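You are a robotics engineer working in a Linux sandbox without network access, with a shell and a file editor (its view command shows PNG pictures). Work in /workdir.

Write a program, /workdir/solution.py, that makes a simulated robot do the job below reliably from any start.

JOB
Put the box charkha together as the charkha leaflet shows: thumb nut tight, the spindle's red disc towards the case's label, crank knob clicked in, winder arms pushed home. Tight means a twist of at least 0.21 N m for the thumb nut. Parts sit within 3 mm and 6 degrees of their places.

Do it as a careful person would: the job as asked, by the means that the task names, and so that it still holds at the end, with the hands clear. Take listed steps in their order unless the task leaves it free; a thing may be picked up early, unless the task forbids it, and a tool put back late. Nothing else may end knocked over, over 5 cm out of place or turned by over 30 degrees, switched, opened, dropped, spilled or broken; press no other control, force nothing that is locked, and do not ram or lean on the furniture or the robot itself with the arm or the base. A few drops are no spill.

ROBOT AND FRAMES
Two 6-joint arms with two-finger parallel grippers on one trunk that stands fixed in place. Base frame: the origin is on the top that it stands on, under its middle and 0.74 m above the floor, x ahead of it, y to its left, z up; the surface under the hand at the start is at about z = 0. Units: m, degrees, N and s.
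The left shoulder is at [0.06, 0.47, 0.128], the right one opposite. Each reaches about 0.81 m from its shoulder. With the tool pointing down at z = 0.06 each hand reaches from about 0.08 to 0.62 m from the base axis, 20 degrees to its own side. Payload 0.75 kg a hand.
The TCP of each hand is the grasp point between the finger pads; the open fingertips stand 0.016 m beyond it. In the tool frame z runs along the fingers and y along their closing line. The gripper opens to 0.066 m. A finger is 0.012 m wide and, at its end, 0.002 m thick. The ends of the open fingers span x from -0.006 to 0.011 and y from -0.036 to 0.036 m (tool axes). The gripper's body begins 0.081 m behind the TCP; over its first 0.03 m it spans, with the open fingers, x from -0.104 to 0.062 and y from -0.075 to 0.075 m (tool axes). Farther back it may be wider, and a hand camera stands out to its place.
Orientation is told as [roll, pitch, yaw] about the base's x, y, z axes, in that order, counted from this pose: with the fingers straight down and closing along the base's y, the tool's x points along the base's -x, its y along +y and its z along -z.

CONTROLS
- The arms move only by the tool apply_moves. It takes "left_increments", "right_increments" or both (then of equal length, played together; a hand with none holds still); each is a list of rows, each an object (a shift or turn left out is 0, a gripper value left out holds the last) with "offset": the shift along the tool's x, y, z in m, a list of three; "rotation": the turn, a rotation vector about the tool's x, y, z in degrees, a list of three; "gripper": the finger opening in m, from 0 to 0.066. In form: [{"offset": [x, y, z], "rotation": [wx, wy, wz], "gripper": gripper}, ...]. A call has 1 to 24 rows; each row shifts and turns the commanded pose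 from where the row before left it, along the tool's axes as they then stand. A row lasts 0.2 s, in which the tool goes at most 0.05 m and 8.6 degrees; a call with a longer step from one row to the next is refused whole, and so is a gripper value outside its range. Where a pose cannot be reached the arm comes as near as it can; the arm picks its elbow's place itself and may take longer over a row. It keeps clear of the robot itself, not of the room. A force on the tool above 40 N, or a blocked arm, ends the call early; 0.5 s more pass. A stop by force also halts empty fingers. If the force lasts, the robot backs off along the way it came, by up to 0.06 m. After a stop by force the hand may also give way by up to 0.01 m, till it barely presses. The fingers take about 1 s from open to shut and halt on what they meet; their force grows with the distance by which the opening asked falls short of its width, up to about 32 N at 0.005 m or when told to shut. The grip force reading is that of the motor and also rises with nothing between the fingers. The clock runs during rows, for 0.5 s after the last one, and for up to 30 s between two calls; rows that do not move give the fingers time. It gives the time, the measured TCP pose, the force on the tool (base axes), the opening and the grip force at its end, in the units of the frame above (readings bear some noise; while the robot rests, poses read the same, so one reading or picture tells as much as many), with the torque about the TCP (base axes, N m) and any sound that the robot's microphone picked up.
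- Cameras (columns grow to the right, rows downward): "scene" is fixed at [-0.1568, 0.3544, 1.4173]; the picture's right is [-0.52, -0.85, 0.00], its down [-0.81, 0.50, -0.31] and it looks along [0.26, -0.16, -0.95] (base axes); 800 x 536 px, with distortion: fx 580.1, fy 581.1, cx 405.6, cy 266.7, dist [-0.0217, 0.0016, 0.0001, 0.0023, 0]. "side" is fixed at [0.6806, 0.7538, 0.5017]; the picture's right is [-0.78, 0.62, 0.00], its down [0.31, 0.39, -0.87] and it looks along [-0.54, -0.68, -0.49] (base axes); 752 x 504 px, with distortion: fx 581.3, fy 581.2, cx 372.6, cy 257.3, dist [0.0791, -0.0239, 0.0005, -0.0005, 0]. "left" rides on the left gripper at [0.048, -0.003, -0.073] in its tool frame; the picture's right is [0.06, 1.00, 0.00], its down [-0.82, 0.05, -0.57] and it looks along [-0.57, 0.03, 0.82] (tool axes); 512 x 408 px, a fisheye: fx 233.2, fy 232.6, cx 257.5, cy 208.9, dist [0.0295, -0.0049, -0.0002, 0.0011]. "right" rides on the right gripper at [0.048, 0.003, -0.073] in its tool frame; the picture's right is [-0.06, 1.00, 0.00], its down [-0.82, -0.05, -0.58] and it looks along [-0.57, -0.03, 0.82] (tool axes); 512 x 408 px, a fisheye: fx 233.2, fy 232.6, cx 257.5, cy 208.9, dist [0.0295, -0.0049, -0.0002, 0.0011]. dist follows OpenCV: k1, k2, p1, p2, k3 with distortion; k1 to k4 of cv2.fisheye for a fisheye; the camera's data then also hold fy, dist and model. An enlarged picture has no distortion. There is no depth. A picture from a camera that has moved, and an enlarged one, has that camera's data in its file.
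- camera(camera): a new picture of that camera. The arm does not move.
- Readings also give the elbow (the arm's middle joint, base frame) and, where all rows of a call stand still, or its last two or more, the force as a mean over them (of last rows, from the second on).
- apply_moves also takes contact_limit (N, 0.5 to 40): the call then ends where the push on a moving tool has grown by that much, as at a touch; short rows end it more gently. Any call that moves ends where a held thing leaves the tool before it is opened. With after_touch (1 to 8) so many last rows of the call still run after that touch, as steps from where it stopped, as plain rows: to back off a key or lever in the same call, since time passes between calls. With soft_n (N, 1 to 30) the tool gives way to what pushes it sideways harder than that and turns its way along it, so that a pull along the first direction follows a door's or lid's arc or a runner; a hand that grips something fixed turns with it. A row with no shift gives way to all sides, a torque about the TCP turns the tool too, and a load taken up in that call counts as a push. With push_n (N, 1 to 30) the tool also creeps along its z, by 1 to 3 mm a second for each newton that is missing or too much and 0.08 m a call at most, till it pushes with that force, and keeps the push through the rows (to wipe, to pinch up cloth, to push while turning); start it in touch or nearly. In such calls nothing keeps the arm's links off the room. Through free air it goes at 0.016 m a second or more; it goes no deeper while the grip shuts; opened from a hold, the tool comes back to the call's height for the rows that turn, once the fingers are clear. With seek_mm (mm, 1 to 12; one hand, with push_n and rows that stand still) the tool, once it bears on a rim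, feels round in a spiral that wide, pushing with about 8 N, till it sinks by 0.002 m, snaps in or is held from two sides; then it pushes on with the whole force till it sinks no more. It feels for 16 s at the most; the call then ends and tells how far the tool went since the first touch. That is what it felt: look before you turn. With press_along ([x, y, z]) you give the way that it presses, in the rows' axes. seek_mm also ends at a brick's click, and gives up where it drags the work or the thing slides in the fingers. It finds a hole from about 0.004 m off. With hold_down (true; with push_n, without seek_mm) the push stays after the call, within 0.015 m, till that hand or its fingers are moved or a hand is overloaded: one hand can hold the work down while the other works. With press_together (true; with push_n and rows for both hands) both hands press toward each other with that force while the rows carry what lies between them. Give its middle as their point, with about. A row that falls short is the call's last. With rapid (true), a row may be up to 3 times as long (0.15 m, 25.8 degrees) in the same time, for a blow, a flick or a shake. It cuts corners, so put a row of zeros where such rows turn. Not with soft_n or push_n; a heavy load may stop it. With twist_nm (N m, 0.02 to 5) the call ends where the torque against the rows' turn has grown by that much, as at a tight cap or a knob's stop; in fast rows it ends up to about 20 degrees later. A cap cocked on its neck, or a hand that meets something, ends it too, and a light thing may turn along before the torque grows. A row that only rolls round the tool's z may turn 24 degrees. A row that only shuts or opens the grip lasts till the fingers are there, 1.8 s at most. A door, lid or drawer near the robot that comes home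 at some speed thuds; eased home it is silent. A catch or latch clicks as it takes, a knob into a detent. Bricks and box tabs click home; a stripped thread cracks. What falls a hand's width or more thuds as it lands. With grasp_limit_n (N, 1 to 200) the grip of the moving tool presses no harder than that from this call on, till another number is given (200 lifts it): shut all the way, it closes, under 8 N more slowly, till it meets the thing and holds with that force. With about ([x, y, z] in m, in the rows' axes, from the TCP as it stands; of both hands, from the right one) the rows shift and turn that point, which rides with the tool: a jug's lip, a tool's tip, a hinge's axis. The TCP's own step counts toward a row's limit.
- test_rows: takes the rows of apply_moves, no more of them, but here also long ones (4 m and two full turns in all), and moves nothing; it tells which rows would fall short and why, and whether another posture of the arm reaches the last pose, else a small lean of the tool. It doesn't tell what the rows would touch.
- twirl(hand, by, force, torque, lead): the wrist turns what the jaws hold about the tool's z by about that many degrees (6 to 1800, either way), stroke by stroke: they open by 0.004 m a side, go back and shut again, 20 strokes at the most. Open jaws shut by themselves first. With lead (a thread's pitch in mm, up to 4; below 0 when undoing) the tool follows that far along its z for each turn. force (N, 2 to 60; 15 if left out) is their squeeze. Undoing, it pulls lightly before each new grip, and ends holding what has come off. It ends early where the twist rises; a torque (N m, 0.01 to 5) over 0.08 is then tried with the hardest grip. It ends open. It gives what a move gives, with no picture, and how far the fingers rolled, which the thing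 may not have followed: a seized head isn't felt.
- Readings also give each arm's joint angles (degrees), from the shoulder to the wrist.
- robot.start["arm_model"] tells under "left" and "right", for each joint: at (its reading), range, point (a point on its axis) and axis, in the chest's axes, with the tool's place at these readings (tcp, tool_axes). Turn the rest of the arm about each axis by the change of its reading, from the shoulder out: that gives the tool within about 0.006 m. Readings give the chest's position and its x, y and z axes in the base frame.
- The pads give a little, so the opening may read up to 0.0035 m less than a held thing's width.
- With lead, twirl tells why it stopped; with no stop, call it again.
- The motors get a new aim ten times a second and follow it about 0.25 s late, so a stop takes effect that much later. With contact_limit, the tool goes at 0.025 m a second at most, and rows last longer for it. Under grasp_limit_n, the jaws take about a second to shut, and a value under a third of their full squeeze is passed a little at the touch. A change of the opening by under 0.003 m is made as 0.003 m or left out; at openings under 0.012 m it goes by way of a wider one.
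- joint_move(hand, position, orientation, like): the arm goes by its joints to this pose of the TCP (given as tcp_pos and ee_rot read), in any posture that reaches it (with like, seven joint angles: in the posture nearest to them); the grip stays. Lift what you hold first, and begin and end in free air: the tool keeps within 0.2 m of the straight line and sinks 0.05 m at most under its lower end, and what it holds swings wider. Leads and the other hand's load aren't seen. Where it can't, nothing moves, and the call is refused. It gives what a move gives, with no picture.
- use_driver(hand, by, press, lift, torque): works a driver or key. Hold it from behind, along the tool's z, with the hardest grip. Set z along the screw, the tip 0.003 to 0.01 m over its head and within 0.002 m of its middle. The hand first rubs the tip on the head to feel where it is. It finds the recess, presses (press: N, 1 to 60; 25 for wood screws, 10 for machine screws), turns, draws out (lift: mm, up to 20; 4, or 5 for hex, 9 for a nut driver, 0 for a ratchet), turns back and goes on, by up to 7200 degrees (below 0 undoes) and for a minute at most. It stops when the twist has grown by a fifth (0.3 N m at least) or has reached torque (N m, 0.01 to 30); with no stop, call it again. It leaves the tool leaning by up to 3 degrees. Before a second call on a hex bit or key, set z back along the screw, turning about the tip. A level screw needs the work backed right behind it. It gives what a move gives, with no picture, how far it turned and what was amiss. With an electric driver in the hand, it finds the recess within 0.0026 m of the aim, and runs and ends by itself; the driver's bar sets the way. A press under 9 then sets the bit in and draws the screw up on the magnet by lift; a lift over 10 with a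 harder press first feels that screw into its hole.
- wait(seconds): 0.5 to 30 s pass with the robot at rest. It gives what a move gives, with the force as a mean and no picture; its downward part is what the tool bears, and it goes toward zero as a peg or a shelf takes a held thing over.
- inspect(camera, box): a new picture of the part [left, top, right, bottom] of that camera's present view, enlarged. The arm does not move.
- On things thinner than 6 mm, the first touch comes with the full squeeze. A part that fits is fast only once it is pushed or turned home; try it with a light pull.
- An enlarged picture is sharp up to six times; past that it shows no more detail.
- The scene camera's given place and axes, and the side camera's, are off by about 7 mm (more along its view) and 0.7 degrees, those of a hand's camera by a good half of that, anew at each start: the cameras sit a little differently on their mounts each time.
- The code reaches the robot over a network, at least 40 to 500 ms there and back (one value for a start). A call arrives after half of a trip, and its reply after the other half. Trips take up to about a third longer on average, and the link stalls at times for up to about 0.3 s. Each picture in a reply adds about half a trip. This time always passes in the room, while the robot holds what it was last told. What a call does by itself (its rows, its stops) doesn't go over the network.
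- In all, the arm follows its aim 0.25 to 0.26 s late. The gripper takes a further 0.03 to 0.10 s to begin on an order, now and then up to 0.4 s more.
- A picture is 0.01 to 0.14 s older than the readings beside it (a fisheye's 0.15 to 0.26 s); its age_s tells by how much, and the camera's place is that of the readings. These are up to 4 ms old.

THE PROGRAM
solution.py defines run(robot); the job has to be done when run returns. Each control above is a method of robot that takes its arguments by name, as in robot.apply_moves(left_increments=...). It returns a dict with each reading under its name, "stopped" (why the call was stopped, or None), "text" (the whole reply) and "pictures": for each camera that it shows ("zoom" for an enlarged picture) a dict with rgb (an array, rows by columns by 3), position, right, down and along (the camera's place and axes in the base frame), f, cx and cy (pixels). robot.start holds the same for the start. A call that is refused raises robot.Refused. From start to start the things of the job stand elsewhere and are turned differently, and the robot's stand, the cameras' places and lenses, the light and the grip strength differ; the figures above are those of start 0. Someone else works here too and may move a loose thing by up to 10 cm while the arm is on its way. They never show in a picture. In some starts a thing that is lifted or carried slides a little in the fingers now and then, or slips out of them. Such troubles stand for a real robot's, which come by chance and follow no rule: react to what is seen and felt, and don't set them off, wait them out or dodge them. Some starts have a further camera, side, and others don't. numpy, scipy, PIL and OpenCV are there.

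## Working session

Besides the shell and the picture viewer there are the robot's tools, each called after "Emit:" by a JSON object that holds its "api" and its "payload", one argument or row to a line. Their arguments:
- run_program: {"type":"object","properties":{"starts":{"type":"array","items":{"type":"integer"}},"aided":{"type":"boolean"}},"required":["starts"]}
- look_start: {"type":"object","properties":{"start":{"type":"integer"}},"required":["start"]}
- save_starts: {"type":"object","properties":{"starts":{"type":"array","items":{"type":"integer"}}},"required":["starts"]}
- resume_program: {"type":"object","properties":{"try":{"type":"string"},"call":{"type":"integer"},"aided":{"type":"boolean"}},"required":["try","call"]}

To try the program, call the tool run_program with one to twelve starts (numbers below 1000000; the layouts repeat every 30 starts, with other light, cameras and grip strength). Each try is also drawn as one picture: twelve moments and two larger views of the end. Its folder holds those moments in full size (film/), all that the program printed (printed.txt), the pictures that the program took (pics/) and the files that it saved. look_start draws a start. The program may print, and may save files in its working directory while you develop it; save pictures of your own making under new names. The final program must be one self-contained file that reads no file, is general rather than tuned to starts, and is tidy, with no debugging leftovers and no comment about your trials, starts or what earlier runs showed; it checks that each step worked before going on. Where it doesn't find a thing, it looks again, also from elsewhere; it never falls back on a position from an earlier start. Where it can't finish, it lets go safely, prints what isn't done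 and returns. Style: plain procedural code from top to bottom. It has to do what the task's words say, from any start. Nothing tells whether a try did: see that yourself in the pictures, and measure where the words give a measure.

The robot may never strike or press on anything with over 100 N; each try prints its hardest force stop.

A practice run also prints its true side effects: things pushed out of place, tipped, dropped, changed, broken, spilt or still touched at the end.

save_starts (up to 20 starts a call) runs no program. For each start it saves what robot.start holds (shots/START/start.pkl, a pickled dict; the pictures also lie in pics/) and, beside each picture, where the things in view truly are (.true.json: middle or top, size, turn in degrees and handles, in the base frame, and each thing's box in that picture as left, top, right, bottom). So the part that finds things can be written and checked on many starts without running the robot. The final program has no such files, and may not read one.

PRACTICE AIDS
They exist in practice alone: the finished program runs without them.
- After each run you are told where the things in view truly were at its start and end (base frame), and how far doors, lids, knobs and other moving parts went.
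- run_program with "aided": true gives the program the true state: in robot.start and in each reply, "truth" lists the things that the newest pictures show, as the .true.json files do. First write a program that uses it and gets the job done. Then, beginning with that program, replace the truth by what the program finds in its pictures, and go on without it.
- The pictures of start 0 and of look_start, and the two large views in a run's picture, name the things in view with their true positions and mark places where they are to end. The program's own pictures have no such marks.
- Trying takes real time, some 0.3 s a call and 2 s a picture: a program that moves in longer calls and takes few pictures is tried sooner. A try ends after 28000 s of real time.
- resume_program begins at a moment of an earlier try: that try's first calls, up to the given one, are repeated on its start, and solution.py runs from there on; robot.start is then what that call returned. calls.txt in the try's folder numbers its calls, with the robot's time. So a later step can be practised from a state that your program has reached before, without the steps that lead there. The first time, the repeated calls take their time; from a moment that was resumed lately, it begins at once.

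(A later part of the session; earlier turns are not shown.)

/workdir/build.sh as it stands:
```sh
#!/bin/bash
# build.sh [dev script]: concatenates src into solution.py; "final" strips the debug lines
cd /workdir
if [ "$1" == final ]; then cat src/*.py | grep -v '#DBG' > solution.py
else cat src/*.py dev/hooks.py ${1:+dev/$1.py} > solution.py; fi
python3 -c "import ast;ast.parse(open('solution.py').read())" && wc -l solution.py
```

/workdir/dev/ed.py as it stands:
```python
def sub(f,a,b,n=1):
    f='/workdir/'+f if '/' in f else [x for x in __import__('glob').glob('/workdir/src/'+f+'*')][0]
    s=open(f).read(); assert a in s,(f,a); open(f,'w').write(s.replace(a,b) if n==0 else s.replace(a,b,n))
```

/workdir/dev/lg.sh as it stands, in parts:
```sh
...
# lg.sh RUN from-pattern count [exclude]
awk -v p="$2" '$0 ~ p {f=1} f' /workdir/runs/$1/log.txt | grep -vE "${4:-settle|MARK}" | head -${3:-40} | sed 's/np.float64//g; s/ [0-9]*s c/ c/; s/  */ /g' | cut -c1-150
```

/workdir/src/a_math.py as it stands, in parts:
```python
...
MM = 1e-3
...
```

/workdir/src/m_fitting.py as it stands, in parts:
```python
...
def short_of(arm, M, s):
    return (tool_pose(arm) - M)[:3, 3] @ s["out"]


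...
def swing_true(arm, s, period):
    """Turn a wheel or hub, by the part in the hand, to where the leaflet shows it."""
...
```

```bash
cd /workdir; sed -n '286,297p;387,432p' runs/027_start62/log.txt | sed 's/np.float64//g; s/ [0-9]*s c/ c/; s/  */ /g' | cut -c1-150
```

```text
[p141 c470] plan winder arm 4.04 left [0.42 0.13 0. ] width 8 depth 0.45 least 3.00 tilt 37.50
[p142 c474] look winder arm [1.9 0.97 0.64 0.61 1.87 0.97] [-0.98 0.07 0.98] [-0.06 -0.04 0.7 ]
[p142 c475] settle [0.57 1.17 0.33] 0.41 [ 0.05 -0.41 0.48 0.01 -0.42 0.16]
[p142 c476] settle [-0.57 0.64 -0.48] 0.29 [-0.15 -0.01 0.02 0.27 -0.01 -0.24]
[p142 c477] at grasp [-1.3 0.07 0.99]
[p143 c481] grip winder arm 0.95 [ 0.16 0.93 -0.59] [-0.73 -0.83 -0.19] w 6.70
[p143 c481] TROUBLE there is no clear way for the left hand
[p143 c481] MARK trouble cpu 84
[p144 c487] grip winder arm 0.90 [ 0.24 -0.11 0.1 ] [ 0.06 -0.21 0.09] w 6.70
[p144 c488] settle [-1.91 -0.11 0.89] 0.13 [-0.19 -0.31 0.35 0.4 -0.07 -0.47]
[p144 c489] set down [-0.61 -0.6 -1.36]
[p145 c493] look winder arm [1.93 0.99 0.67 0.59 1.89 0.99] [-0.32 0.17 -1.54] [-0.08 0.17 0.21]
[p187 c598] plan winder arm 0.66 left goal width 12.20 depth 0.27 least 3.00 tilt 15.00
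[p188 c601] look winder arm [1.87 0.94 0.95 0.68 1.73 0.93] [ 0.43 0.2 -1.15] [0.57 0.12 0.32]
[p188 c602] settle [-1.25 0.09 0.69] 0.34 [-0.22 -0.34 0.33 0.35 -0.18 -0.73]
[p188 c603] settle [0.16 0.11 0.48] 0.21 [-0.01 0.02 -0.18 0.09 0.33 -0.18]
[p188 c604] at grasp [-0.02 0.02 -1.2 ]
[p189 c608] grip winder arm 0.94 [-0.34 1.19 0.06] [ 0.08 -0.1 0.03] w 10.80
[p189 c608] MARK fetched winder arm cpu 106
[p191 c613] grip winder arm 0.89 [0.04 0.01 0.13] [-0.09 -0.28 -0.01] w 10.80
[p191 c613] case 0.88 [-0.86 -1.04 -0.57] [ 0.09 -0.12 -0.04]
[p192 c614] part winder hub 0.66 [ 0.13 0.24 -0.03] [0. 0.01 0.16]
[p192 c614] change [-0.75 -0.96 -0.38] [ 0.15 0.39 -0.13]
[p192 c617] settle [-0.05 1.23 -0.34] 0.20 [ 0.09 -0.08 0.22 -0.09 0.07 0.16]
[p192 c618] settle [ 0.65 0.53 -0.24] 0.20 [ 0.12 0.03 0.02 -0.02 0.09 -0.04]
[p194 c621] grip winder arm 0.92 [-0. -0.03 0.01] [ 0.09 -0.03 -0.01] w 10.80
[p194 c621] case 0.91 [0.07 0.13 0.18] [ 0.03 0. -0.05]
[p195 c622] part winder hub 0.96 [-0.1 1.67 0.43] [-0.07 0.05 0.04]
[p195 c622] change [0.01 1.79 0.67] [-0.12 -0.03 0.03]
[p195 c623] settle [-0.09 0.25 0.44] 0.25 [-0.06 0.05 -0.18 0.16 0.3 -0.12]
[p197 c626] grip winder arm 0.93 [-0.01 -0.01 -0.02] [ 0.04 -0.01 -0. ] w 10.80
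[p197 c626] case 0.90 [-0.07 -0.03 -0.03] [0.02 0.01 0.01]
[p198 c627] part winder hub 0.91 [-0.06 0.12 -0.11] [-0. -0.19 0.03]
[p198 c627] change [-0.28 0.07 -0.37] [-0.03 0.19 -0.04]
[p198 c628] slip on 5.64 [-11.67 0.08 0.71] [-1.4 2.4 -0.1]
[p198 c629] home 2.68 [-2.73 -1.43 0.59] [-4.7 5.2 -0.1]
[p200 c632] grip winder arm 0.90 [ 0.08 -0.02 -0.03] [ 0.08 -0.01 -0.16] w 10.80
[p200 c632] case 0.95 [-0.01 -0.51 0.06] [-0.1 0.01 0.04]
[p201 c633] part winder hub 0.79 [ 1.64 -0.26 0.71] [0.15 0.36 4.12]
[p201 c633] left 4.13
[p201 c634] home 2.78 [-2.74 -0.94 0.96] [-5.7 5.4 0.8]
[p203 c637] grip winder arm 0.86 [ 0.07 0. -0.02] [-0. -0. -0.14] w 10.80
[p203 c637] case 0.96 [-0.13 -0.05 0.03] [-0.02 0.01 0.04]
[p204 c638] part winder hub 0.65 [-0.08 0.32 -0.07] [0.14 0.19 2.49]
[p204 c638] left 2.33
[p204 c639] home 1.53 [-1.47 -0.66 1.12] [-6.1 6.3 2.9]
[p206 c642] grip winder arm 0.87 [-0.03 -0.02 0.02] [-0.06 -0.02 -0.15] w 10.80
[p206 c642] case 0.95 [0.03 0.01 0. ] [-0.03 -0. -0.01]
[p207 c643] part winder hub 0.70 [-0.06 -0.01 0.08] [0.18 0.26 2.07]
[p207 c643] left 1.31
[p208 c647] case 0.96 [0.29 0.32 0.12] [ 0. 0.05 -0.02]
[p209 c648] part winder hub 0.95 [-2.03 0. -0.88] [ 0.01 -0.25 0.65]
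[p210 c649] part winder arm 0.93 [ 1.56 1.71 -0.8 ] [-0.3 -0.35 -2.69]
[p210 c649] SEATED winder arm 0.93 [-1.75 -0. -0.78] [ 0.31 0.31 -0.98]
[p210 c649] MARK fitted winder arm cpu 109
[p212 c653] case 0.93 [ 0.96 0.9 -0.08] [-0.24 0.2 0. ]
[p213 c654] part spindle holder 0.83 [-0.62 -0.71 -0.14] [ 0.05 0.1 -0.08]
[p214 c655] part spindle 0.77 [ 0.25 -0.21 -0.56] [0.03 0.28 0.14]
```

```bash
cd /workdir/dev; cat > e1.py <<'EOF'
from ed import sub
sub('m_', '''        if short_of(arm, M, s) < 1.2 * MM:
            return swing_true(arm, s, np.pi / 2)
''', '''        if short_of(arm, M, s) < 1.2 * MM:
            break
    swing_true(arm, s, np.pi / 2)
''')
EOF
python3 e1.py; cd ..; ./build.sh x_full; python3 dev/undefined.py; cd dev; cat t_plan.py; time python3 t_plan.py "[29,0]" "" 2>&1 | cut -c1-150 | tail -32
```

```text
2469 solution.py
unused {'restore'}
from lib import *
def layout(s):
    arms.clear(); things.clear(); st=start_of(s)
    for n in ('left','right'):
        arms[n]={'name':n,'shoulder':np.add(st["arm_model"][n]["point"][1], st["chest position"]),'errors':np.zeros(9),'held':None,'q':np.zeros(6)}
    add_thing("mast", np.eye(4)); C=true_case(s); add_thing("case",C)
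    for arm in arms.values(): add_thing("arm base", shift(*arm["shoulder"][:2], 0))
    for n,M,t in true_things(s,C):
        if n=='crank knob': M=M@shift(0,0,0)@pose(rot_z(np.pi))@stances(n)[0]; M=about(apply(M,middle_of(n)),rot_z(t['yaw']*DEG-heading(M[:,2])))@M
        if n=='spindle': continue
        add_thing(n,M)
        if n=='spindle rest': add_thing('spindle',M@ON_REST)
    x0=C[0,3]+.245
    add_thing('strangers',np.eye(4),points=np.array([(x0+d,C[1,3]+y,min(.28,d*1.4)) for d in np.arange(0,.25,.008) for y in np.arange(-.19,.19,.008)]))
    return C
import lib
lib.robot_allows=lambda *a:True
if __name__=='__main__':
  for s in eval(sys.argv[1]):
    C=layout(s); out=[]
    H=C@shift(*np.array([STUD_X-22,0,16])*MM); U=C@shift(TALL_X*MM,0,.068); W=C@shift(SHORT_X*MM,0,.028)@pose(rot_z(-np.pi/4))
    S=[('spindle holder',[spot(H,UP,.026)]),('thumb nut',[spot(C@shift(STUD_X*MM,0,.0277),UP,.015)]),('spindle',[spot(H@pose(rot_x(np.pi/2),np.array([-26,0,35.3])*MM),UP,.018)]),
       ('brass bush',[spot(C@shift(TALL_X*MM,0,.016),UP,.07),spot(C@shift(SHORT_X*MM,0,.016),UP,.05)]),('small wheel',[spot(C@shift(TALL_X*MM,0,.028),UP,.058)]),('large wheel',[spot(W,UP,.038)]),
       ('crank knob',[spot(W@shift(.048,0,.0015),UP,.01)]),('winder hub',[spot(U,UP,.018)]),('winder arm',[spot(U@pose(rot_z(k*np.pi/2))@shift(.051,0,.0255),(U@pose(rot_z(k*np.pi/2)))[:3,0],.018) for k in range(4)])]
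    for kind,seats in S:
      for t in of_kind(kind) if len(sys.argv)<3 or sys.argv[2] in kind else ():
        t0=time.time(); L=[]; lib.note=lambda *a:L.append(a); txt=[]
        try:
            for k in range(4):
                arm,hold,M,stop=plan_carry(t,seats); a=L[-1]; txt.append('%s%.1f/%d%s'%(a[3][0],a[2],a[-1],'' if a[-3]==3 else '!%d'%a[-3]))
                if stop is None: break
                t['pose']=stop['pose']
            c,M,sp=best_reach(arm,hold,site(t,seats)); t['pose']=sp['pose']; seats=[x for x in seats if norm(x['pose'][:3,3]-sp['pose'][:3,3])>.005]
            if len(txt)>1 or a[2]>1.5 or time.time()-t0>8: out.append('%s %s %.0fs'%(kind.split()[-1],'>'.join(txt),time.time()-t0))
        except Trouble as e: out.append('FAIL %s %s %.0fs'%(e,np.round(t['pose'][:2,3]*100),time.time()-t0)); t['pose']=seats[0]['pose']; seats=seats[1:]
    print(s,' | '.join(out),flush=True)
29 holder l5.9/37>l0.4/0 8s | nut r1.5/0>l0.2/0 5s | knob r4.0/11>r2.4/33 8s
0 nut r2.3/22>l0.2/0 7s | bush r2.8/37 6s | knob r4.2/18>r2.4/33 13s | arm r4.9/37!0>r0.2/0 8s | arm l3.4/37>l0.2/0 6s | arm l3.7/37>l0.6/15 5s
real	1m48.818s
user	1m48.882s
sys	0m0.091s
```

Emit:
{"api": "run_program", "payload": {
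  "starts": [82,83,89,90,93,64,65,66,67,68,69,70]
}}

```text
start 82: the program ran to its end; ended at 1276 s after 985 calls; force stops 0; side effects: none; picture: runs/028_start82/film.png
truly, at the start (base frame, m): brass bush middle [0.354, -0.235, 0.006], turned 110.0 degrees; brass bush middle [0.438, -0.025, 0.006], turned -127.0 degrees; large wheel middle [0.117, -0.301, 0.016], turned 136.0 degrees; small wheel middle [0.282, -0.281, 0.02], turned 177.0 degrees; spindle holder middle [0.409, 0.193, 0.023], turned -152.0 degrees; spindle middle [0.402, 0.066, 0.021], turned 157.0 degrees; winder hub middle [0.551, 0.306, 0.021], turned 23.0 degrees; winder arm middle [0.13, 0.353, 0.02], turned -139.0 degrees; winder arm middle [0.234, 0.459, 0.02], turned -93.0 degrees; winder arm middle [0.086, 0.147, 0.02], turned -163.0 degrees; winder arm middle [0.371, 0.455, 0.02], turned -85.0 degrees; crank knob middle [0.428, -0.047, 0.009], turned 97.0 degrees; thumb nut middle [0.37, -0.095, 0.009], turned -11.0 degrees; knob block middle [0.434, -0.094, 0.01], turned -97.0 degrees; spindle rest middle [0.395, 0.047, 0.013], turned -113.0 degrees; charkha case middle [0.25, 0.03, 0.043], turned -90.0 degrees
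truly, at the end (base frame, m): brass bush middle [0.251, -0.075, 0.023], turned 138.0 degrees; brass bush middle [0.253, 0.051, 0.023], turned -40.0 degrees; large wheel middle [0.251, -0.075, 0.045], turned -143.0 degrees; small wheel middle [0.254, 0.051, 0.049], turned 58.0 degrees; spindle holder middle [0.255, 0.159, 0.04], turned -91.0 degrees; spindle middle [0.238, 0.185, 0.052], turned -91.0 degrees; winder hub middle [0.253, 0.052, 0.09], turned 180.0 degrees; winder arm middle [0.253, 0.104, 0.111], turned 90.0 degrees; winder arm middle [0.305, 0.05, 0.111], turned -2.0 degrees; winder arm middle [0.201, 0.053, 0.111], turned 178.0 degrees; winder arm middle [0.253, 0.0, 0.111], turned -91.0 degrees; crank knob middle [0.213, -0.104, 0.052], turned 34.0 degrees; thumb nut middle [0.255, 0.138, 0.037], turned 11.0 degrees; dobby lag middle [0.285, -0.478, 0.009], turned 0.0 degrees; dobby lag middle [0.285, -0.422, 0.009], turned 0.0 degrees; dobby lag middle [0.285, -0.534, 0.009], turned 0.0 degrees
Mishap: the fingers do not get down to the brass bush
Mishap: the brass bush is not where it was
Mishap: the left hand was stopped on its way (stopped in row 20 (left hand): the held thing left the tool; the commanded pose is now the measured one)
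The charkha is put together.

start 83: the program ran to its end; ended at 1798 s after 1226 calls; force stops 0; side effects: none; picture: runs/028_start83/film.png
truly, at the start (base frame, m): brass bush middle [0.392, -0.131, 0.006], turned -62.0 degrees; brass bush middle [0.088, 0.028, 0.006], turned -134.0 degrees; large wheel middle [0.114, -0.264, 0.016], turned -163.0 degrees; small wheel middle [0.42, -0.206, 0.02], turned -85.0 degrees; spindle holder middle [0.392, 0.289, 0.023], turned -92.0 degrees; spindle middle [0.375, 0.034, 0.021], turned 177.0 degrees; winder hub middle [-0.001, 0.267, 0.021], turned 159.0 degrees; winder arm middle [0.486, 0.277, 0.02], turned -2.0 degrees; winder arm middle [0.221, 0.262, 0.02], turned 0.0 degrees; winder arm middle [0.093, 0.214, 0.02], turned -101.0 degrees; winder arm middle [0.276, 0.328, 0.02], turned 47.0 degrees; crank knob middle [0.449, 0.061, 0.009], turned 62.0 degrees; thumb nut middle [0.517, -0.272, 0.009], turned -41.0 degrees; spindle rest middle [0.375, 0.014, 0.013], turned -93.0 degrees; charkha case middle [0.25, 0.03, 0.043], turned -90.0 degrees; charkha leaflet middle [0.59, 0.027, 0.133], turned -91.0 degrees
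truly, at the end (base frame, m): brass bush middle [0.25, 0.051, 0.023], turned -1.0 degrees; brass bush middle [0.25, -0.075, 0.023], turned -109.0 degrees; large wheel middle [0.25, -0.075, 0.045], turned -145.0 degrees; small wheel middle [0.251, 0.052, 0.049], turned 170.0 degrees; spindle holder middle [0.25, 0.159, 0.04], turned -90.0 degrees; spindle middle [0.23, 0.185, 0.052], turned -90.0 degrees; winder hub middle [0.251, 0.052, 0.09], turned -91.0 degrees; winder arm middle [0.355, 0.35, 0.006], turned -120.0 degrees; winder arm middle [0.303, 0.05, 0.111], turned -1.0 degrees; winder arm middle [0.251, 0.0, 0.111], turned -89.0 degrees; winder arm middle [0.25, 0.104, 0.111], turned 91.0 degrees; crank knob middle [0.211, -0.103, 0.052], turned 65.0 degrees; thumb nut middle [0.251, 0.138, 0.037], turned -80.0 degrees; dobby lag middle [0.285, -0.478, 0.009], turned 0.0 degrees; dobby lag middle [0.285, -0.422, 0.009], turned 0.0 degrees; dobby lag middle [0.285, -0.534, 0.009], turned 0.0 degrees
Mishap: the left hand was stopped on its way (stopped in row 5 (left hand): the held thing left the tool; the commanded pose is now the measured one)
Mishap: the spindle holder is not where it was
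Mishap: the left hand was stopped on its way (stopped in row 17 (left hand): the held thing left the tool; the commanded pose is now the measured one)
Mishap: the winder arm does not get into the right hand
Mishap: the winder arm does not get into the right hand
Mishap: the winder arm does not get into the right hand
Mishap: the winder arm does not get into the right hand
capped

start 89: the program ran to its end; ended at 791 s after 524 calls; force stops 0; side effects: none; picture: runs/028_start89/film.png
truly, at the start (base frame, m): brass bush middle [0.373, -0.151, 0.006], turned -71.0 degrees; brass bush middle [0.443, -0.181, 0.006], turned 59.0 degrees; large wheel middle [0.281, -0.298, 0.016], turned -177.0 degrees; small wheel middle [0.488, -0.271, 0.02], turned 70.0 degrees; spindle holder middle [-0.001, 0.267, 0.023], turned -49.0 degrees; spindle middle [0.397, 0.09, 0.021], turned 151.0 degrees; winder hub middle [0.402, 0.206, 0.021], turned -124.0 degrees; winder arm middle [0.409, 0.424, 0.02], turned 147.0 degrees; winder arm middle [0.378, 0.33, 0.02], turned 142.0 degrees; winder arm middle [0.466, 0.145, 0.02], turned -91.0 degrees; winder arm middle [0.179, 0.348, 0.02], turned 48.0 degrees; crank knob middle [0.143, -0.136, 0.009], turned 166.0 degrees; thumb nut middle [0.445, -0.369, 0.009], turned 3.0 degrees; spindle rest middle [0.387, 0.073, 0.013], turned -119.0 degrees; charkha case middle [0.25, 0.03, 0.043], turned -90.0 degrees; knob block middle [0.44, -0.095, 0.01], turned -90.0 degrees
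truly, at the end (base frame, m): brass bush middle [0.373, -0.151, 0.006], turned -71.0 degrees; brass bush middle [0.443, -0.181, 0.006], turned 59.0 degrees; large wheel middle [0.281, -0.298, 0.016], turned -177.0 degrees; small wheel middle [0.488, -0.271, 0.02], turned 70.0 degrees; spindle holder middle [-0.042, 0.312, 0.023], turned -49.0 degrees; spindle middle [0.397, 0.09, 0.021], turned 151.0 degrees; winder hub middle [0.402, 0.206, 0.021], turned -124.0 degrees; winder arm middle [0.409, 0.424, 0.02], turned 147.0 degrees; winder arm middle [0.378, 0.33, 0.02], turned 142.0 degrees; winder arm middle [0.466, 0.145, 0.02], turned -91.0 degrees; winder arm middle [0.179, 0.348, 0.02], turned 48.0 degrees; crank knob middle [0.143, -0.136, 0.009], turned 166.0 degrees; thumb nut middle [0.445, -0.369, 0.009], turned 3.0 degrees; dobby lag middle [0.285, -0.478, 0.009], turned 0.0 degrees; dobby lag middle [0.285, -0.422, 0.009], turned 0.0 degrees; dobby lag middle [0.285, -0.534, 0.009], turned 0.0 degrees
Mishap: the spindle holder is not where it was
Mishap: the spindle holder is not where it was
Mishap: the spindle holder is not to be found
Mishap: the spindle holder is not to be found
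Mishap: the spindle holder is not to be found
Mishap: the spindle holder is not to be found
Mishap: the spindle holder is not to be found
capped

start 90: the program ran to its end; ended at 1139 s after 941 calls; force stops 0; side effects: none; picture: runs/028_start90/film.png
truly, at the start (base frame, m): brass bush middle [0.081, 0.063, 0.006], turned -117.0 degrees; brass bush middle [0.381, -0.194, 0.006], turned 129.0 degrees; large wheel middle [0.254, -0.268, 0.016], turned 6.0 degrees; small wheel middle [0.446, -0.325, 0.02], turned 142.0 degrees; spindle holder middle [0.421, 0.226, 0.023], turned 133.0 degrees; spindle middle [0.391, 0.043, 0.021], turned 169.0 degrees; winder hub middle [0.407, 0.388, 0.021], turned 135.0 degrees; winder arm middle [0.139, 0.067, 0.02], turned -82.0 degrees; winder arm middle [0.204, 0.334, 0.02], turned 121.0 degrees; winder arm middle [0.035, 0.332, 0.02], turned -136.0 degrees; winder arm middle [0.033, 0.109, 0.02], turned 73.0 degrees; crank knob middle [0.462, -0.016, 0.009], turned 44.0 degrees; thumb nut middle [0.097, -0.091, 0.009], turned -148.0 degrees; knob block middle [0.44, -0.095, 0.01], turned -90.0 degrees; spindle rest middle [0.388, 0.023, 0.013], turned -101.0 degrees; charkha case middle [0.25, 0.03, 0.043], turned -90.0 degrees
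truly, at the end (base frame, m): brass bush middle [0.253, 0.052, 0.023], turned -24.0 degrees; brass bush middle [0.251, -0.075, 0.023], turned 129.0 degrees; large wheel middle [0.251, -0.075, 0.045], turned -151.0 degrees; small wheel middle [0.253, 0.052, 0.049], turned 49.0 degrees; spindle holder middle [0.254, 0.159, 0.04], turned -91.0 degrees; spindle middle [0.235, 0.185, 0.052], turned -91.0 degrees; winder hub middle [0.253, 0.052, 0.09], turned 89.0 degrees; winder arm middle [0.201, 0.052, 0.111], turned 179.0 degrees; winder arm middle [0.252, 0.0, 0.111], turned -92.0 degrees; winder arm middle [0.305, 0.051, 0.111], turned -2.0 degrees; winder arm middle [0.252, 0.104, 0.111], turned 91.0 degrees; crank knob middle [0.209, -0.098, 0.052], turned 29.0 degrees; thumb nut middle [0.255, 0.138, 0.037], turned 157.0 degrees; dobby lag middle [0.285, -0.478, 0.009], turned 0.0 degrees; dobby lag middle [0.285, -0.422, 0.009], turned 0.0 degrees; dobby lag middle [0.285, -0.534, 0.009], turned 0.0 degrees
The charkha is put together.

start 93: the program ran to its end; ended at 818 s after 585 calls; force stops 0; side effects: none; picture: runs/028_start93/film.png
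truly, at the start (base frame, m): brass bush middle [0.102, 0.082, 0.006], turned -164.0 degrees; brass bush middle [0.36, -0.263, 0.006], turned 119.0 degrees; large wheel middle [0.166, -0.304, 0.016], turned -20.0 degrees; small wheel middle [0.512, -0.282, 0.02], turned 145.0 degrees; spindle holder middle [0.416, 0.274, 0.023], turned 1.0 degrees; spindle middle [0.4, 0.051, 0.021], turned 160.0 degrees; winder hub middle [0.295, 0.343, 0.021], turned 171.0 degrees; winder arm middle [0.063, 0.204, 0.02], turned -41.0 degrees; winder arm middle [0.175, 0.371, 0.02], turned -144.0 degrees; winder arm middle [0.406, 0.181, 0.02], turned 145.0 degrees; winder arm middle [0.093, 0.309, 0.02], turned 81.0 degrees; crank knob middle [0.465, 0.012, 0.009], turned -12.0 degrees; thumb nut middle [0.364, -0.167, 0.009], turned -107.0 degrees; knob block middle [0.44, -0.095, 0.01], turned -90.0 degrees; spindle rest middle [0.394, 0.032, 0.013], turned -110.0 degrees; charkha case middle [0.25, 0.03, 0.043], turned -90.0 degrees
truly, at the end (base frame, m): brass bush middle [0.251, 0.052, 0.023], turned -37.0 degrees; brass bush middle [0.25, -0.076, 0.023], turned 147.0 degrees; large wheel middle [0.251, -0.075, 0.045], turned -141.0 degrees; small wheel middle [0.251, 0.052, 0.049], turned 71.0 degrees; spindle holder middle [0.251, 0.159, 0.04], turned -90.0 degrees; spindle middle [0.232, 0.186, 0.052], turned -91.0 degrees; winder hub middle [0.251, 0.052, 0.09], turned 90.0 degrees; winder arm middle [0.063, 0.205, 0.02], turned -40.0 degrees; winder arm middle [0.175, 0.371, 0.02], turned -144.0 degrees; winder arm middle [0.406, 0.181, 0.02], turned 145.0 degrees; winder arm middle [0.102, 0.204, 0.006], turned -111.0 degrees; crank knob middle [0.213, -0.105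, 0.052], turned 37.0 degrees; thumb nut middle [0.251, 0.138, 0.037], turned -65.0 degrees; charkha leaflet middle [0.589, 0.03, 0.133], turned -90.0 degrees; spindle rest middle [0.394, 0.033, 0.013], turned -110.0 degrees; dobby lag middle [0.285, -0.422, 0.009], turned 0.0 degrees
Mishap: the left hand was stopped (stopped in row 4 (left hand): the held thing left the tool; the commanded pose is now the measured one)
Mishap: the left hand was stopped on its way (stopped in row 4 (left hand): the held thing left the tool; the commanded pose is now the measured one)
Mishap: the winder arm is not held as it should be
Mishap: no hand can take the winder arm
Mishap: no hand can take the winder arm
Mishap: no hand can take the winder arm
Mishap: no hand can take the winder arm
capped

start 64: the program ran to its end; ended at 931 s after 666 calls; force stops 0; side effects: none; picture: runs/028_start64/film.png
truly, at the start (base frame, m): brass bush middle [0.368, -0.251, 0.006], turned 103.0 degrees; brass bush middle [0.43, -0.131, 0.006], turned -152.0 degrees; large wheel middle [0.121, -0.291, 0.016], turned -63.0 degrees; small wheel middle [0.454, -0.298, 0.02], turned -169.0 degrees; spindle holder middle [0.244, 0.295, 0.023], turned 21.0 degrees; spindle middle [0.395, 0.072, 0.021], turned 158.0 degrees; winder hub middle [0.499, 0.294, 0.021], turned 37.0 degrees; winder arm middle [0.112, -0.016, 0.02], turned 97.0 degrees; winder arm middle [0.237, 0.383, 0.02], turned -30.0 degrees; winder arm middle [0.072, 0.321, 0.02], turned -39.0 degrees; winder arm middle [0.355, 0.365, 0.02], turned -14.0 degrees; crank knob middle [0.406, -0.044, 0.009], turned 93.0 degrees; thumb nut middle [0.366, -0.183, 0.009], turned -168.0 degrees; spindle rest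 middle [0.388, 0.054, 0.013], turned -112.0 degrees; charkha case middle [0.25, 0.03, 0.043], turned -90.0 degrees; knob block middle [0.436, -0.069, 0.01], turned -94.0 degrees
truly, at the end (base frame, m): brass bush middle [0.253, 0.052, 0.023], turned 156.0 degrees; brass bush middle [0.251, -0.075, 0.023], turned -167.0 degrees; large wheel middle [0.252, -0.075, 0.045], turned -165.0 degrees; small wheel middle [0.253, 0.052, 0.049], turned 22.0 degrees; spindle holder middle [0.254, 0.159, 0.04], turned -91.0 degrees; spindle middle [0.236, 0.185, 0.052], turned -90.0 degrees; winder hub middle [0.499, 0.294, 0.021], turned 37.0 degrees; winder arm middle [0.112, -0.016, 0.02], turned 97.0 degrees; winder arm middle [0.237, 0.383, 0.02], turned -30.0 degrees; winder arm middle [0.072, 0.321, 0.02], turned -39.0 degrees; winder arm middle [0.355, 0.365, 0.02], turned -14.0 degrees; crank knob middle [0.205, -0.087, 0.052], turned -90.0 degrees; thumb nut middle [0.254, 0.138, 0.037], turned -160.0 degrees; charkha case middle [0.253, 0.03, 0.043], turned -91.0 degrees; dobby lag middle [0.285, -0.478, 0.009], turned 0.0 degrees; dobby lag middle [0.285, -0.422, 0.009], turned 0.0 degrees
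Mishap: the large wheel and its hole are not to be seen
Mishap: the large wheel and its hole are not to be seen
Mishap: the large wheel and its hole are not to be seen
Mishap: the large wheel and its hole are not to be seen
Mishap: the large wheel and its hole are not to be seen
Mishap: the large wheel and its hole are not to be seen
Mishap: the large wheel and its hole are not to be seen
capped

start 65: the program ran to its end; ended at 1137 s after 972 calls; force stops 0; side effects: none; picture: runs/028_start65/film.png
truly, at the start (base frame, m): brass bush middle [0.179, 0.113, 0.006], turned 154.0 degrees; brass bush middle [0.429, -0.056, 0.006], turned 122.0 degrees; large wheel middle [0.132, -0.223, 0.016], turned 6.0 degrees; small wheel middle [0.364, -0.27, 0.02], turned 103.0 degrees; spindle holder middle [0.465, 0.398, 0.023], turned 5.0 degrees; spindle middle [0.421, 0.103, 0.021], turned -179.0 degrees; winder hub middle [0.028, 0.281, 0.021], turned -121.0 degrees; winder arm middle [0.125, 0.031, 0.02], turned 130.0 degrees; winder arm middle [0.447, 0.3, 0.02], turned -135.0 degrees; winder arm middle [0.142, 0.294, 0.02], turned -126.0 degrees; winder arm middle [0.363, 0.397, 0.02], turned 81.0 degrees; crank knob middle [0.515, 0.19, 0.009], turned 116.0 degrees; thumb nut middle [0.435, -0.143, 0.009], turned 21.0 degrees; charkha case middle [0.3, 0.08, 0.043], turned -90.0 degrees; spindle rest middle [0.422, 0.083, 0.013], turned -89.0 degrees; knob block middle [0.49, -0.045, 0.01], turned -90.0 degrees
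truly, at the end (base frame, m): brass bush middle [0.306, 0.101, 0.023], turned -117.0 degrees; brass bush middle [0.302, -0.026, 0.023], turned 139.0 degrees; large wheel middle [0.302, -0.025, 0.045], turned -142.0 degrees; small wheel middle [0.305, 0.101, 0.049], turned 126.0 degrees; spindle holder middle [0.308, 0.209, 0.04], turned -92.0 degrees; spindle middle [0.288, 0.235, 0.052], turned -92.0 degrees; winder hub middle [0.305, 0.101, 0.09], turned -91.0 degrees; winder arm middle [0.253, 0.102, 0.111], turned 179.0 degrees; winder arm middle [0.305, 0.154, 0.111], turned 91.0 degrees; winder arm middle [0.305, 0.049, 0.111], turned -90.0 degrees; winder arm middle [0.357, 0.101, 0.111], turned -1.0 degrees; crank knob middle [0.265, -0.055, 0.052], turned 38.0 degrees; thumb nut middle [0.308, 0.187, 0.037], turned 32.0 degrees; dobby lag middle [0.335, -0.428, 0.009], turned 0.0 degrees; dobby lag middle [0.335, -0.484, 0.009], turned 0.0 degrees; dobby lag middle [0.335, -0.372, 0.009], turned 0.0 degrees
Mishap: there is no clear way for the right hand
The charkha is put together.

start 66: the program ran to its end; ended at 1370 s after 904 calls; force stops 0; side effects: none; picture: runs/028_start66/film.png
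truly, at the start (base frame, m): brass bush middle [0.091, 0.081, 0.006], turned -163.0 degrees; brass bush middle [0.419, -0.094, 0.006], turned -34.0 degrees; large wheel middle [0.207, -0.211, 0.016], turned -89.0 degrees; small wheel middle [0.364, -0.244, 0.02], turned -76.0 degrees; spindle holder middle [0.448, 0.264, 0.023], turned -111.0 degrees; spindle middle [0.466, 0.072, 0.021], turned -174.0 degrees; winder hub middle [0.433, 0.365, 0.021], turned 108.0 degrees; winder arm middle [0.553, 0.39, 0.02], turned 149.0 degrees; winder arm middle [0.316, 0.34, 0.02], turned -131.0 degrees; winder arm middle [0.215, 0.404, 0.02], turned 98.0 degrees; winder arm middle [0.512, 0.156, 0.02], turned -85.0 degrees; crank knob middle [0.403, 0.022, 0.009], turned 70.0 degrees; thumb nut middle [0.166, 0.023, 0.009], turned 156.0 degrees; dobby lag middle [0.335, -0.484, 0.009], turned 0.0 degrees; dobby lag middle [0.335, -0.428, 0.009], turned 0.0 degrees; dobby lag middle [0.335, -0.54, 0.009], turned 0.0 degrees
truly, at the end (base frame, m): brass bush middle [0.301, 0.103, 0.023], turned 156.0 degrees; brass bush middle [0.301, -0.024, 0.023], turned -17.0 degrees; large wheel middle [0.301, -0.024, 0.045], turned -141.0 degrees; small wheel middle [0.301, 0.103, 0.049], turned -38.0 degrees; spindle holder middle [0.302, 0.211, 0.04], turned -90.0 degrees; spindle middle [0.282, 0.236, 0.052], turned -90.0 degrees; winder hub middle [0.301, 0.103, 0.09], turned 0.0 degrees; winder arm middle [0.3, 0.155, 0.111], turned 92.0 degrees; winder arm middle [0.353, 0.103, 0.111], turned 0.0 degrees; winder arm middle [0.249, 0.103, 0.111], turned -179.0 degrees; winder arm middle [0.301, 0.051, 0.111], turned -90.0 degrees; crank knob middle [0.264, -0.054, 0.052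], turned 22.0 degrees; thumb nut middle [0.302, 0.189, 0.037], turned 92.0 degrees; dobby lag middle [0.335, -0.428, 0.009], turned 0.0 degrees; dobby lag middle [0.335, -0.484, 0.009], turned 0.0 degrees; dobby lag middle [0.335, -0.372, 0.009], turned 0.0 degrees
Mishap: the brass bush does not come into line with its seat
Mishap: the left hand was stopped on its way (stopped in row 11 (left hand): the held thing left the tool; the commanded pose is now the measured one)
The charkha is put together.

start 67: the program ran to its end; ended at 1051 s after 819 calls; force stops 0; side effects: none; picture: runs/028_start67/film.png
truly, at the start (base frame, m): brass bush middle [0.333, -0.242, 0.006], turned 48.0 degrees; brass bush middle [0.465, -0.026, 0.006], turned -18.0 degrees; large wheel middle [0.093, -0.268, 0.016], turned 164.0 degrees; small wheel middle [0.504, -0.317, 0.02], turned 152.0 degrees; spindle holder middle [0.402, 0.204, 0.023], turned 11.0 degrees; spindle middle [0.423, 0.063, 0.021], turned -158.0 degrees; winder hub middle [0.481, 0.391, 0.021], turned 8.0 degrees; winder arm middle [0.095, 0.164, 0.02], turned -133.0 degrees; winder arm middle [0.105, 0.269, 0.02], turned -134.0 degrees; winder arm middle [0.281, 0.384, 0.02], turned -20.0 degrees; winder arm middle [0.114, 0.002, 0.02], turned 129.0 degrees; crank knob middle [0.438, -0.138, 0.009], turned 0.0 degrees; thumb nut middle [0.37, -0.055, 0.009], turned 141.0 degrees; knob block middle [0.44, -0.095, 0.01], turned -90.0 degrees; charkha case middle [0.25, 0.03, 0.043], turned -90.0 degrees; spindle rest middle [0.431, 0.045, 0.013], turned -68.0 degrees
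truly, at the end (base frame, m): brass bush middle [0.254, 0.054, 0.023], turned 52.0 degrees; brass bush middle [0.251, -0.073, 0.023], turned 63.0 degrees; large wheel middle [0.252, -0.073, 0.045], turned -140.0 degrees; small wheel middle [0.254, 0.054, 0.049], turned 36.0 degrees; spindle holder middle [0.255, 0.162, 0.04], turned -91.0 degrees; spindle middle [0.236, 0.189, 0.052], turned -91.0 degrees; winder hub middle [0.253, 0.054, 0.09], turned -92.0 degrees; winder arm middle [0.305, 0.052, 0.111], turned -2.0 degrees; winder arm middle [0.256, 0.105, 0.111], turned 87.0 degrees; winder arm middle [0.202, 0.055, 0.111], turned 178.0 degrees; winder arm middle [0.251, 0.002, 0.111], turned -92.0 degrees; crank knob middle [0.215, -0.104, 0.052], turned -51.0 degrees; thumb nut middle [0.255, 0.139, 0.037], turned 157.0 degrees; dobby lag middle [0.285, -0.478, 0.009], turned 0.0 degrees; dobby lag middle [0.285, -0.422, 0.009], turned 0.0 degrees; dobby lag middle [0.285, -0.534, 0.009], turned 0.0 degrees
Mishap: the brass bush is not where it was
The charkha is put together.

start 68: the program ran to its end; ended at 1024 s after 678 calls; force stops 0; side effects: none; picture: runs/028_start68/film.png
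truly, at the start (base frame, m): brass bush middle [0.459, 0.097, 0.006], turned 6.0 degrees; brass bush middle [0.368, -0.113, 0.006], turned 13.0 degrees; large wheel middle [0.256, -0.308, 0.016], turned 22.0 degrees; small wheel middle [0.513, -0.3, 0.02], turned 64.0 degrees; spindle holder middle [0.402, 0.187, 0.023], turned -4.0 degrees; spindle middle [0.377, 0.065, 0.021], turned -169.0 degrees; winder hub middle [0.496, 0.407, 0.021], turned 163.0 degrees; winder arm middle [0.322, 0.393, 0.02], turned -142.0 degrees; winder arm middle [0.223, 0.319, 0.02], turned -165.0 degrees; winder arm middle [0.412, 0.276, 0.02], turned 176.0 degrees; winder arm middle [0.311, 0.286, 0.02], turned -99.0 degrees; crank knob middle [0.37, -0.042, 0.009], turned 129.0 degrees; thumb nut middle [0.375, -0.294, 0.009], turned 107.0 degrees; knob block middle [0.44, -0.095, 0.01], turned -90.0 degrees; spindle rest middle [0.382, 0.045, 0.013], turned -79.0 degrees; charkha case middle [0.25, 0.03, 0.043], turned -90.0 degrees
truly, at the end (base frame, m): brass bush middle [0.253, 0.052, 0.023], turned 36.0 degrees; brass bush middle [0.251, -0.075, 0.023], turned 39.0 degrees; large wheel middle [0.251, -0.075, 0.045], turned -139.0 degrees; small wheel middle [0.253, 0.052, 0.049], turned -83.0 degrees; spindle holder middle [0.254, 0.159, 0.04], turned -91.0 degrees; spindle middle [0.235, 0.186, 0.052], turned -91.0 degrees; winder hub middle [0.253, 0.052, 0.09], turned 89.0 degrees; winder arm middle [0.201, 0.054, 0.111], turned 177.0 degrees; winder arm middle [0.254, 0.104, 0.111], turned 89.0 degrees; winder arm middle [0.305, 0.051, 0.111], turned -2.0 degrees; winder arm middle [0.252, 0.0, 0.111], turned -92.0 degrees; crank knob middle [0.215, -0.106, 0.052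], turned -26.0 degrees; thumb nut middle [0.254, 0.138, 0.037], turned 131.0 degrees; dobby lag middle [0.285, -0.478, 0.009], turned 0.0 degrees; dobby lag middle [0.285, -0.422, 0.009], turned 0.0 degrees; dobby lag middle [0.285, -0.534, 0.009], turned 0.0 degrees
Mishap: the right hand was stopped (stopped in row 4 (right hand): the held thing left the tool; the commanded pose is now the measured one)
Mishap: the right hand was stopped on its way (stopped in row 6 (right hand): the held thing left the tool; the commanded pose is now the measured one)
The charkha is put together.

start 69: the program ran to its end; ended at 1135 s after 795 calls; force stops 0; side effects: none; picture: runs/028_start69/film.png
truly, at the start (base frame, m): brass bush middle [0.472, -0.161, 0.006], turned 16.0 degrees; brass bush middle [0.146, -0.079, 0.006], turned 138.0 degrees; large wheel middle [0.221, -0.277, 0.016], turned -59.0 degrees; small wheel middle [0.383, -0.242, 0.02], turned -97.0 degrees; spindle holder middle [0.442, 0.242, 0.023], turned -101.0 degrees; spindle middle [0.475, 0.067, 0.021], turned 150.0 degrees; winder hub middle [0.334, 0.444, 0.021], turned -97.0 degrees; winder arm middle [0.098, 0.273, 0.02], turned -108.0 degrees; winder arm middle [0.133, 0.058, 0.02], turned -88.0 degrees; winder arm middle [0.521, 0.329, 0.02], turned 165.0 degrees; winder arm middle [0.286, 0.339, 0.02], turned 91.0 degrees; crank knob middle [0.402, -0.318, 0.009], turned -176.0 degrees; thumb nut middle [0.594, -0.25, 0.009], turned -139.0 degrees; charkha case middle [0.3, 0.03, 0.043], turned -90.0 degrees; knob block middle [0.49, -0.095, 0.01], turned -90.0 degrees; spindle rest middle [0.465, 0.05, 0.013], turned -120.0 degrees
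truly, at the end (base frame, m): brass bush middle [0.302, 0.053, 0.023], turned 34.0 degrees; large wheel middle [0.301, -0.073, 0.045], turned -142.0 degrees; small wheel middle [0.303, 0.054, 0.049], turned 84.0 degrees; spindle holder middle [0.304, 0.162, 0.04], turned -91.0 degrees; spindle middle [0.285, 0.188, 0.052], turned -90.0 degrees; winder hub middle [0.303, 0.054, 0.09], turned 178.0 degrees; winder arm middle [0.301, 0.002, 0.111], turned -91.0 degrees; winder arm middle [0.303, 0.106, 0.111], turned 91.0 degrees; winder arm middle [0.251, 0.055, 0.111], turned 179.0 degrees; winder arm middle [0.355, 0.051, 0.111], turned -3.0 degrees; crank knob middle [0.263, -0.102, 0.052], turned 17.0 degrees; thumb nut middle [0.304, 0.14, 0.037], turned -18.0 degrees; dobby lag middle [0.335, -0.422, 0.009], turned 0.0 degrees; dobby lag middle [0.335, -0.478, 0.009], turned 0.0 degrees; dobby lag middle [0.335, -0.534, 0.009], turned 0.0 degrees; dobby lag middle [0.335, -0.59, 0.009], turned 0.0 degrees
Mishap: the right hand was stopped on its way (stopped in row 6 (right hand): the held thing left the tool; the commanded pose is now the measured one)
Mishap: the left hand was stopped (stopped in row 4 (left hand): the held thing left the tool; the commanded pose is now the measured one)
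The charkha is put together.

start 70: the program ran to its end; ended at 968 s after 787 calls; force stops 0; side effects: none; picture: runs/028_start70/film.png
truly, at the start (base frame, m): brass bush middle [0.451, 0.18, 0.006], turned -39.0 degrees; brass bush middle [0.455, -0.027, 0.006], turned 75.0 degrees; large wheel middle [0.29, -0.304, 0.016], turned 176.0 degrees; small wheel middle [0.524, -0.304, 0.02], turned -29.0 degrees; spindle holder middle [0.384, 0.212, 0.023], turned -86.0 degrees; spindle middle [0.386, 0.043, 0.021], turned 177.0 degrees; winder hub middle [0.492, 0.294, 0.021], turned 62.0 degrees; winder arm middle [0.04, 0.185, 0.02], turned 134.0 degrees; winder arm middle [0.321, 0.429, 0.02], turned 93.0 degrees; winder arm middle [0.287, 0.31, 0.02], turned 26.0 degrees; winder arm middle [0.097, 0.315, 0.02], turned -91.0 degrees; crank knob middle [0.248, -0.182, 0.009], turned 66.0 degrees; thumb nut middle [0.065, -0.144, 0.009], turned -101.0 degrees; knob block middle [0.44, -0.095, 0.01], turned -90.0 degrees; spindle rest middle [0.385, 0.023, 0.013], turned -93.0 degrees; charkha case middle [0.25, 0.03, 0.043], turned -90.0 degrees
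truly, at the end (base frame, m): brass bush middle [0.252, 0.053, 0.023], turned -8.0 degrees; large wheel middle [0.251, -0.074, 0.045], turned -142.0 degrees; small wheel middle [0.252, 0.053, 0.049], turned -179.0 degrees; spindle holder middle [0.252, 0.162, 0.04], turned -91.0 degrees; spindle middle [0.234, 0.187, 0.052], turned -90.0 degrees; winder hub middle [0.252, 0.053, 0.09], turned -92.0 degrees; winder arm middle [0.2, 0.054, 0.111], turned 178.0 degrees; winder arm middle [0.304, 0.052, 0.111], turned -2.0 degrees; winder arm middle [0.25, 0.001, 0.111], turned -92.0 degrees; winder arm middle [0.253, 0.105, 0.111], turned 89.0 degrees; crank knob middle [0.213, -0.103, 0.052], turned -82.0 degrees; thumb nut middle [0.253, 0.139, 0.037], turned -79.0 degrees; dobby lag middle [0.285, -0.422, 0.009], turned 0.0 degrees; dobby lag middle [0.285, -0.478, 0.009], turned 0.0 degrees; dobby lag middle [0.285, -0.534, 0.009], turned 0.0 degrees; dobby lag middle [0.285, -0.59, 0.009], turned 0.0 degrees
The charkha is put together.
```

```bash
cd /workdir; grep -n "TROUBLE\|plan winder\|found" runs/028_start83/log.txt | tail -32 | sed 's/ [0-9]*s c/ c/; s/  */ /g' | cut -c1-150; echo; grep -n "TROUBLE\|plan \|found\|look" runs/028_start89/log.txt | tail -22 | sed 's/ [0-9]*s c/ c/; s/  */ /g' | cut -c1-150
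```

```text
335:[p172 c537] plan winder hub 3.47 left goal width 50 depth 0.39 least 0.00 tilt 45.00
364:[p186 c581] plan winder arm 0.20 left goal width 12.20 depth 0.15 least 3.00 tilt 0.00
440:[p218 c663] plan winder arm 0.19 left goal width 12.20 depth 0.15 least 3.00 tilt 0.00
511:[p253 c755] plan winder arm 2.56 left [0.41 0.12 0. ] width 8 depth 0.45 least 3.00 tilt 22.50
520:[p257 c775] plan winder arm 0.25 left goal width 12.20 depth 0.15 least 3.00 tilt 8.33
550:[p271 c812] plan winder arm 0.76 left goal width 12.20 depth 0.27 least 3.00 tilt 15.00
559:[p273 c825] TROUBLE the left hand was stopped on its way (stopped in row 17 (left hand): the held thing left the tool; the commanded pose is now t
561:[p275 c831] found winder arm 0.73 [0.43 0.16 0.01] 90.00
562:[p275 c831] plan winder arm 1.92 left [0.37 0.34 0.01] width 8 depth 0.57 least -4.00 tilt 7.50
571:[p279 c851] plan winder arm 0.57 left [0.37 0.34 0.01] width 8 depth 0.57 least 3.00 tilt 0.51
580:[p283 c869] plan winder arm 0.57 left [0.37 0.34 0.01] width 8 depth 0.57 least 3.00 tilt 0.44
590:[p287 c888] plan winder arm 0.57 left [0.37 0.34 0.01] width 8 depth 0.57 least 3.00 tilt 0.40
600:[p291 c907] plan winder arm 0.57 left [0.37 0.34 0.01] width 8 depth 0.57 least 3.00 tilt 0.73
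609:[p295 c925] TROUBLE the winder arm does not get into the right hand
611:[p295 c925] plan winder arm 0.57 left [0.37 0.34 0.01] width 8 depth 0.57 least 3.00 tilt 0.48
621:[p299 c944] plan winder arm 0.57 left [0.37 0.34 0.01] width 8 depth 0.57 least 3.00 tilt 0.41
632:[p303 c964] plan winder arm 0.57 left [0.37 0.34 0.01] width 8 depth 0.57 least 3.00 tilt 0.34
642:[p307 c983] plan winder arm 0.57 left [0.37 0.34 0.01] width 8 depth 0.57 least 3.00 tilt 0.43
652:[p311 c1002] plan winder arm 0.57 left [0.37 0.34 0.01] width 8 depth 0.57 least 3.00 tilt 0.55
663:[p315 c1022] TROUBLE the winder arm does not get into the right hand
665:[p315 c1022] plan winder arm 0.57 left [0.37 0.34 0.01] width 8 depth 0.57 least 3.00 tilt 0.49
677:[p319 c1043] plan winder arm 0.57 left [0.37 0.34 0.01] width 8 depth 0.57 least 3.00 tilt 0.72
688:[p323 c1063] plan winder arm 0.57 left [0.37 0.34 0.01] width 8 depth 0.57 least 3.00 tilt 0.47
699:[p327 c1083] plan winder arm 0.57 left [0.37 0.34 0.01] width 8 depth 0.57 least 3.00 tilt 0.53
711:[p331 c1104] plan winder arm 0.57 left [0.37 0.34 0.01] width 8 depth 0.57 least 3.00 tilt 0.51
722:[p335 c1124] TROUBLE the winder arm does not get into the right hand
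724:[p335 c1124] plan winder arm 0.57 left [0.37 0.34 0.01] width 8 depth 0.57 least 3.00 tilt 0.48
736:[p339 c1145] plan winder arm 0.57 left [0.37 0.34 0.01] width 8 depth 0.57 least 3.00 tilt 0.49
747:[p343 c1165] plan winder arm 0.57 left [0.37 0.34 0.01] width 8 depth 0.57 least 3.00 tilt 0.40
758:[p347 c1185] plan winder arm 0.57 left [0.37 0.34 0.01] width 8 depth 0.57 least 3.00 tilt 0.30
769:[p351 c1205] plan winder arm 0.57 left [0.37 0.34 0.01] width 8 depth 0.57 least 3.00 tilt 0.43
781:[p355 c1226] TROUBLE the winder arm does not get into the right hand

9:[p28 c61] found spindle holder 0.92 [-0. 0.27 -0. ] 0.00
10:[p28 c61] found winder arm 0.90 [0.18 0.35 0. ] 0.00
11:[p28 c61] found crank knob 0.90 [ 0.14 -0.12 0.01] 86.35
12:[p28 c61] found brass bush 0.88 [ 0.44 -0.18 -0. ] 0.00
13:[p28 c61] found winder arm 0.88 [0.46 0.14 0. ] 0.00
14:[p28 c61] found brass bush 0.87 [ 0.37 -0.15 -0. ] 0.00
15:[p28 c61] found spindle rest 0.84 [ 0.38 0.07 -0. ] 0.00
16:[p28 c61] found winder arm 0.83 [0.37 0.33 0. ] 0.00
17:[p28 c61] found winder arm 0.78 [0.4 0.42 0. ] 0.00
18:[p28 c61] found spindle 0.88 [0.38 0.07 0.02] 90.00
20:[p28 c73] plan spindle holder 6.12 left [0.49 0.34 0. ] width 12 depth 2.00 least 3.00 tilt 45.00
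21:[p29 c79] look spindle holder [0.22 0.09 0.27 0.16 0.33 0.19] [-14.39 14.62 0.32] [ 0.24 1.33 -0.13]
22:[p29 c79] TROUBLE the spindle holder is not where it was
26:[p59 c148] found spindle holder 0.69 [ 0.35 -0.43 0. ] 0.00
27:[p59 c148] plan spindle holder 0.33 right [ 0.13 -0.24 0. ] width 8 depth 0.30 least 3.00 tilt 0.00
28:[p60 c151] look spindle holder [0.75 0.49 0.42 0.35 0.76 0.48] [-7.73 -5.74 0.28] [-2.42 -0.25 -0.79]
29:[p60 c151] TROUBLE the spindle holder is not where it was
33:[p94 c224] TROUBLE the spindle holder is not to be found
37:[p128 c299] TROUBLE the spindle holder is not to be found
41:[p162 c374] TROUBLE the spindle holder is not to be found
45:[p196 c449] TROUBLE the spindle holder is not to be found
49:[p230 c524] TROUBLE the spindle holder is not to be found
```

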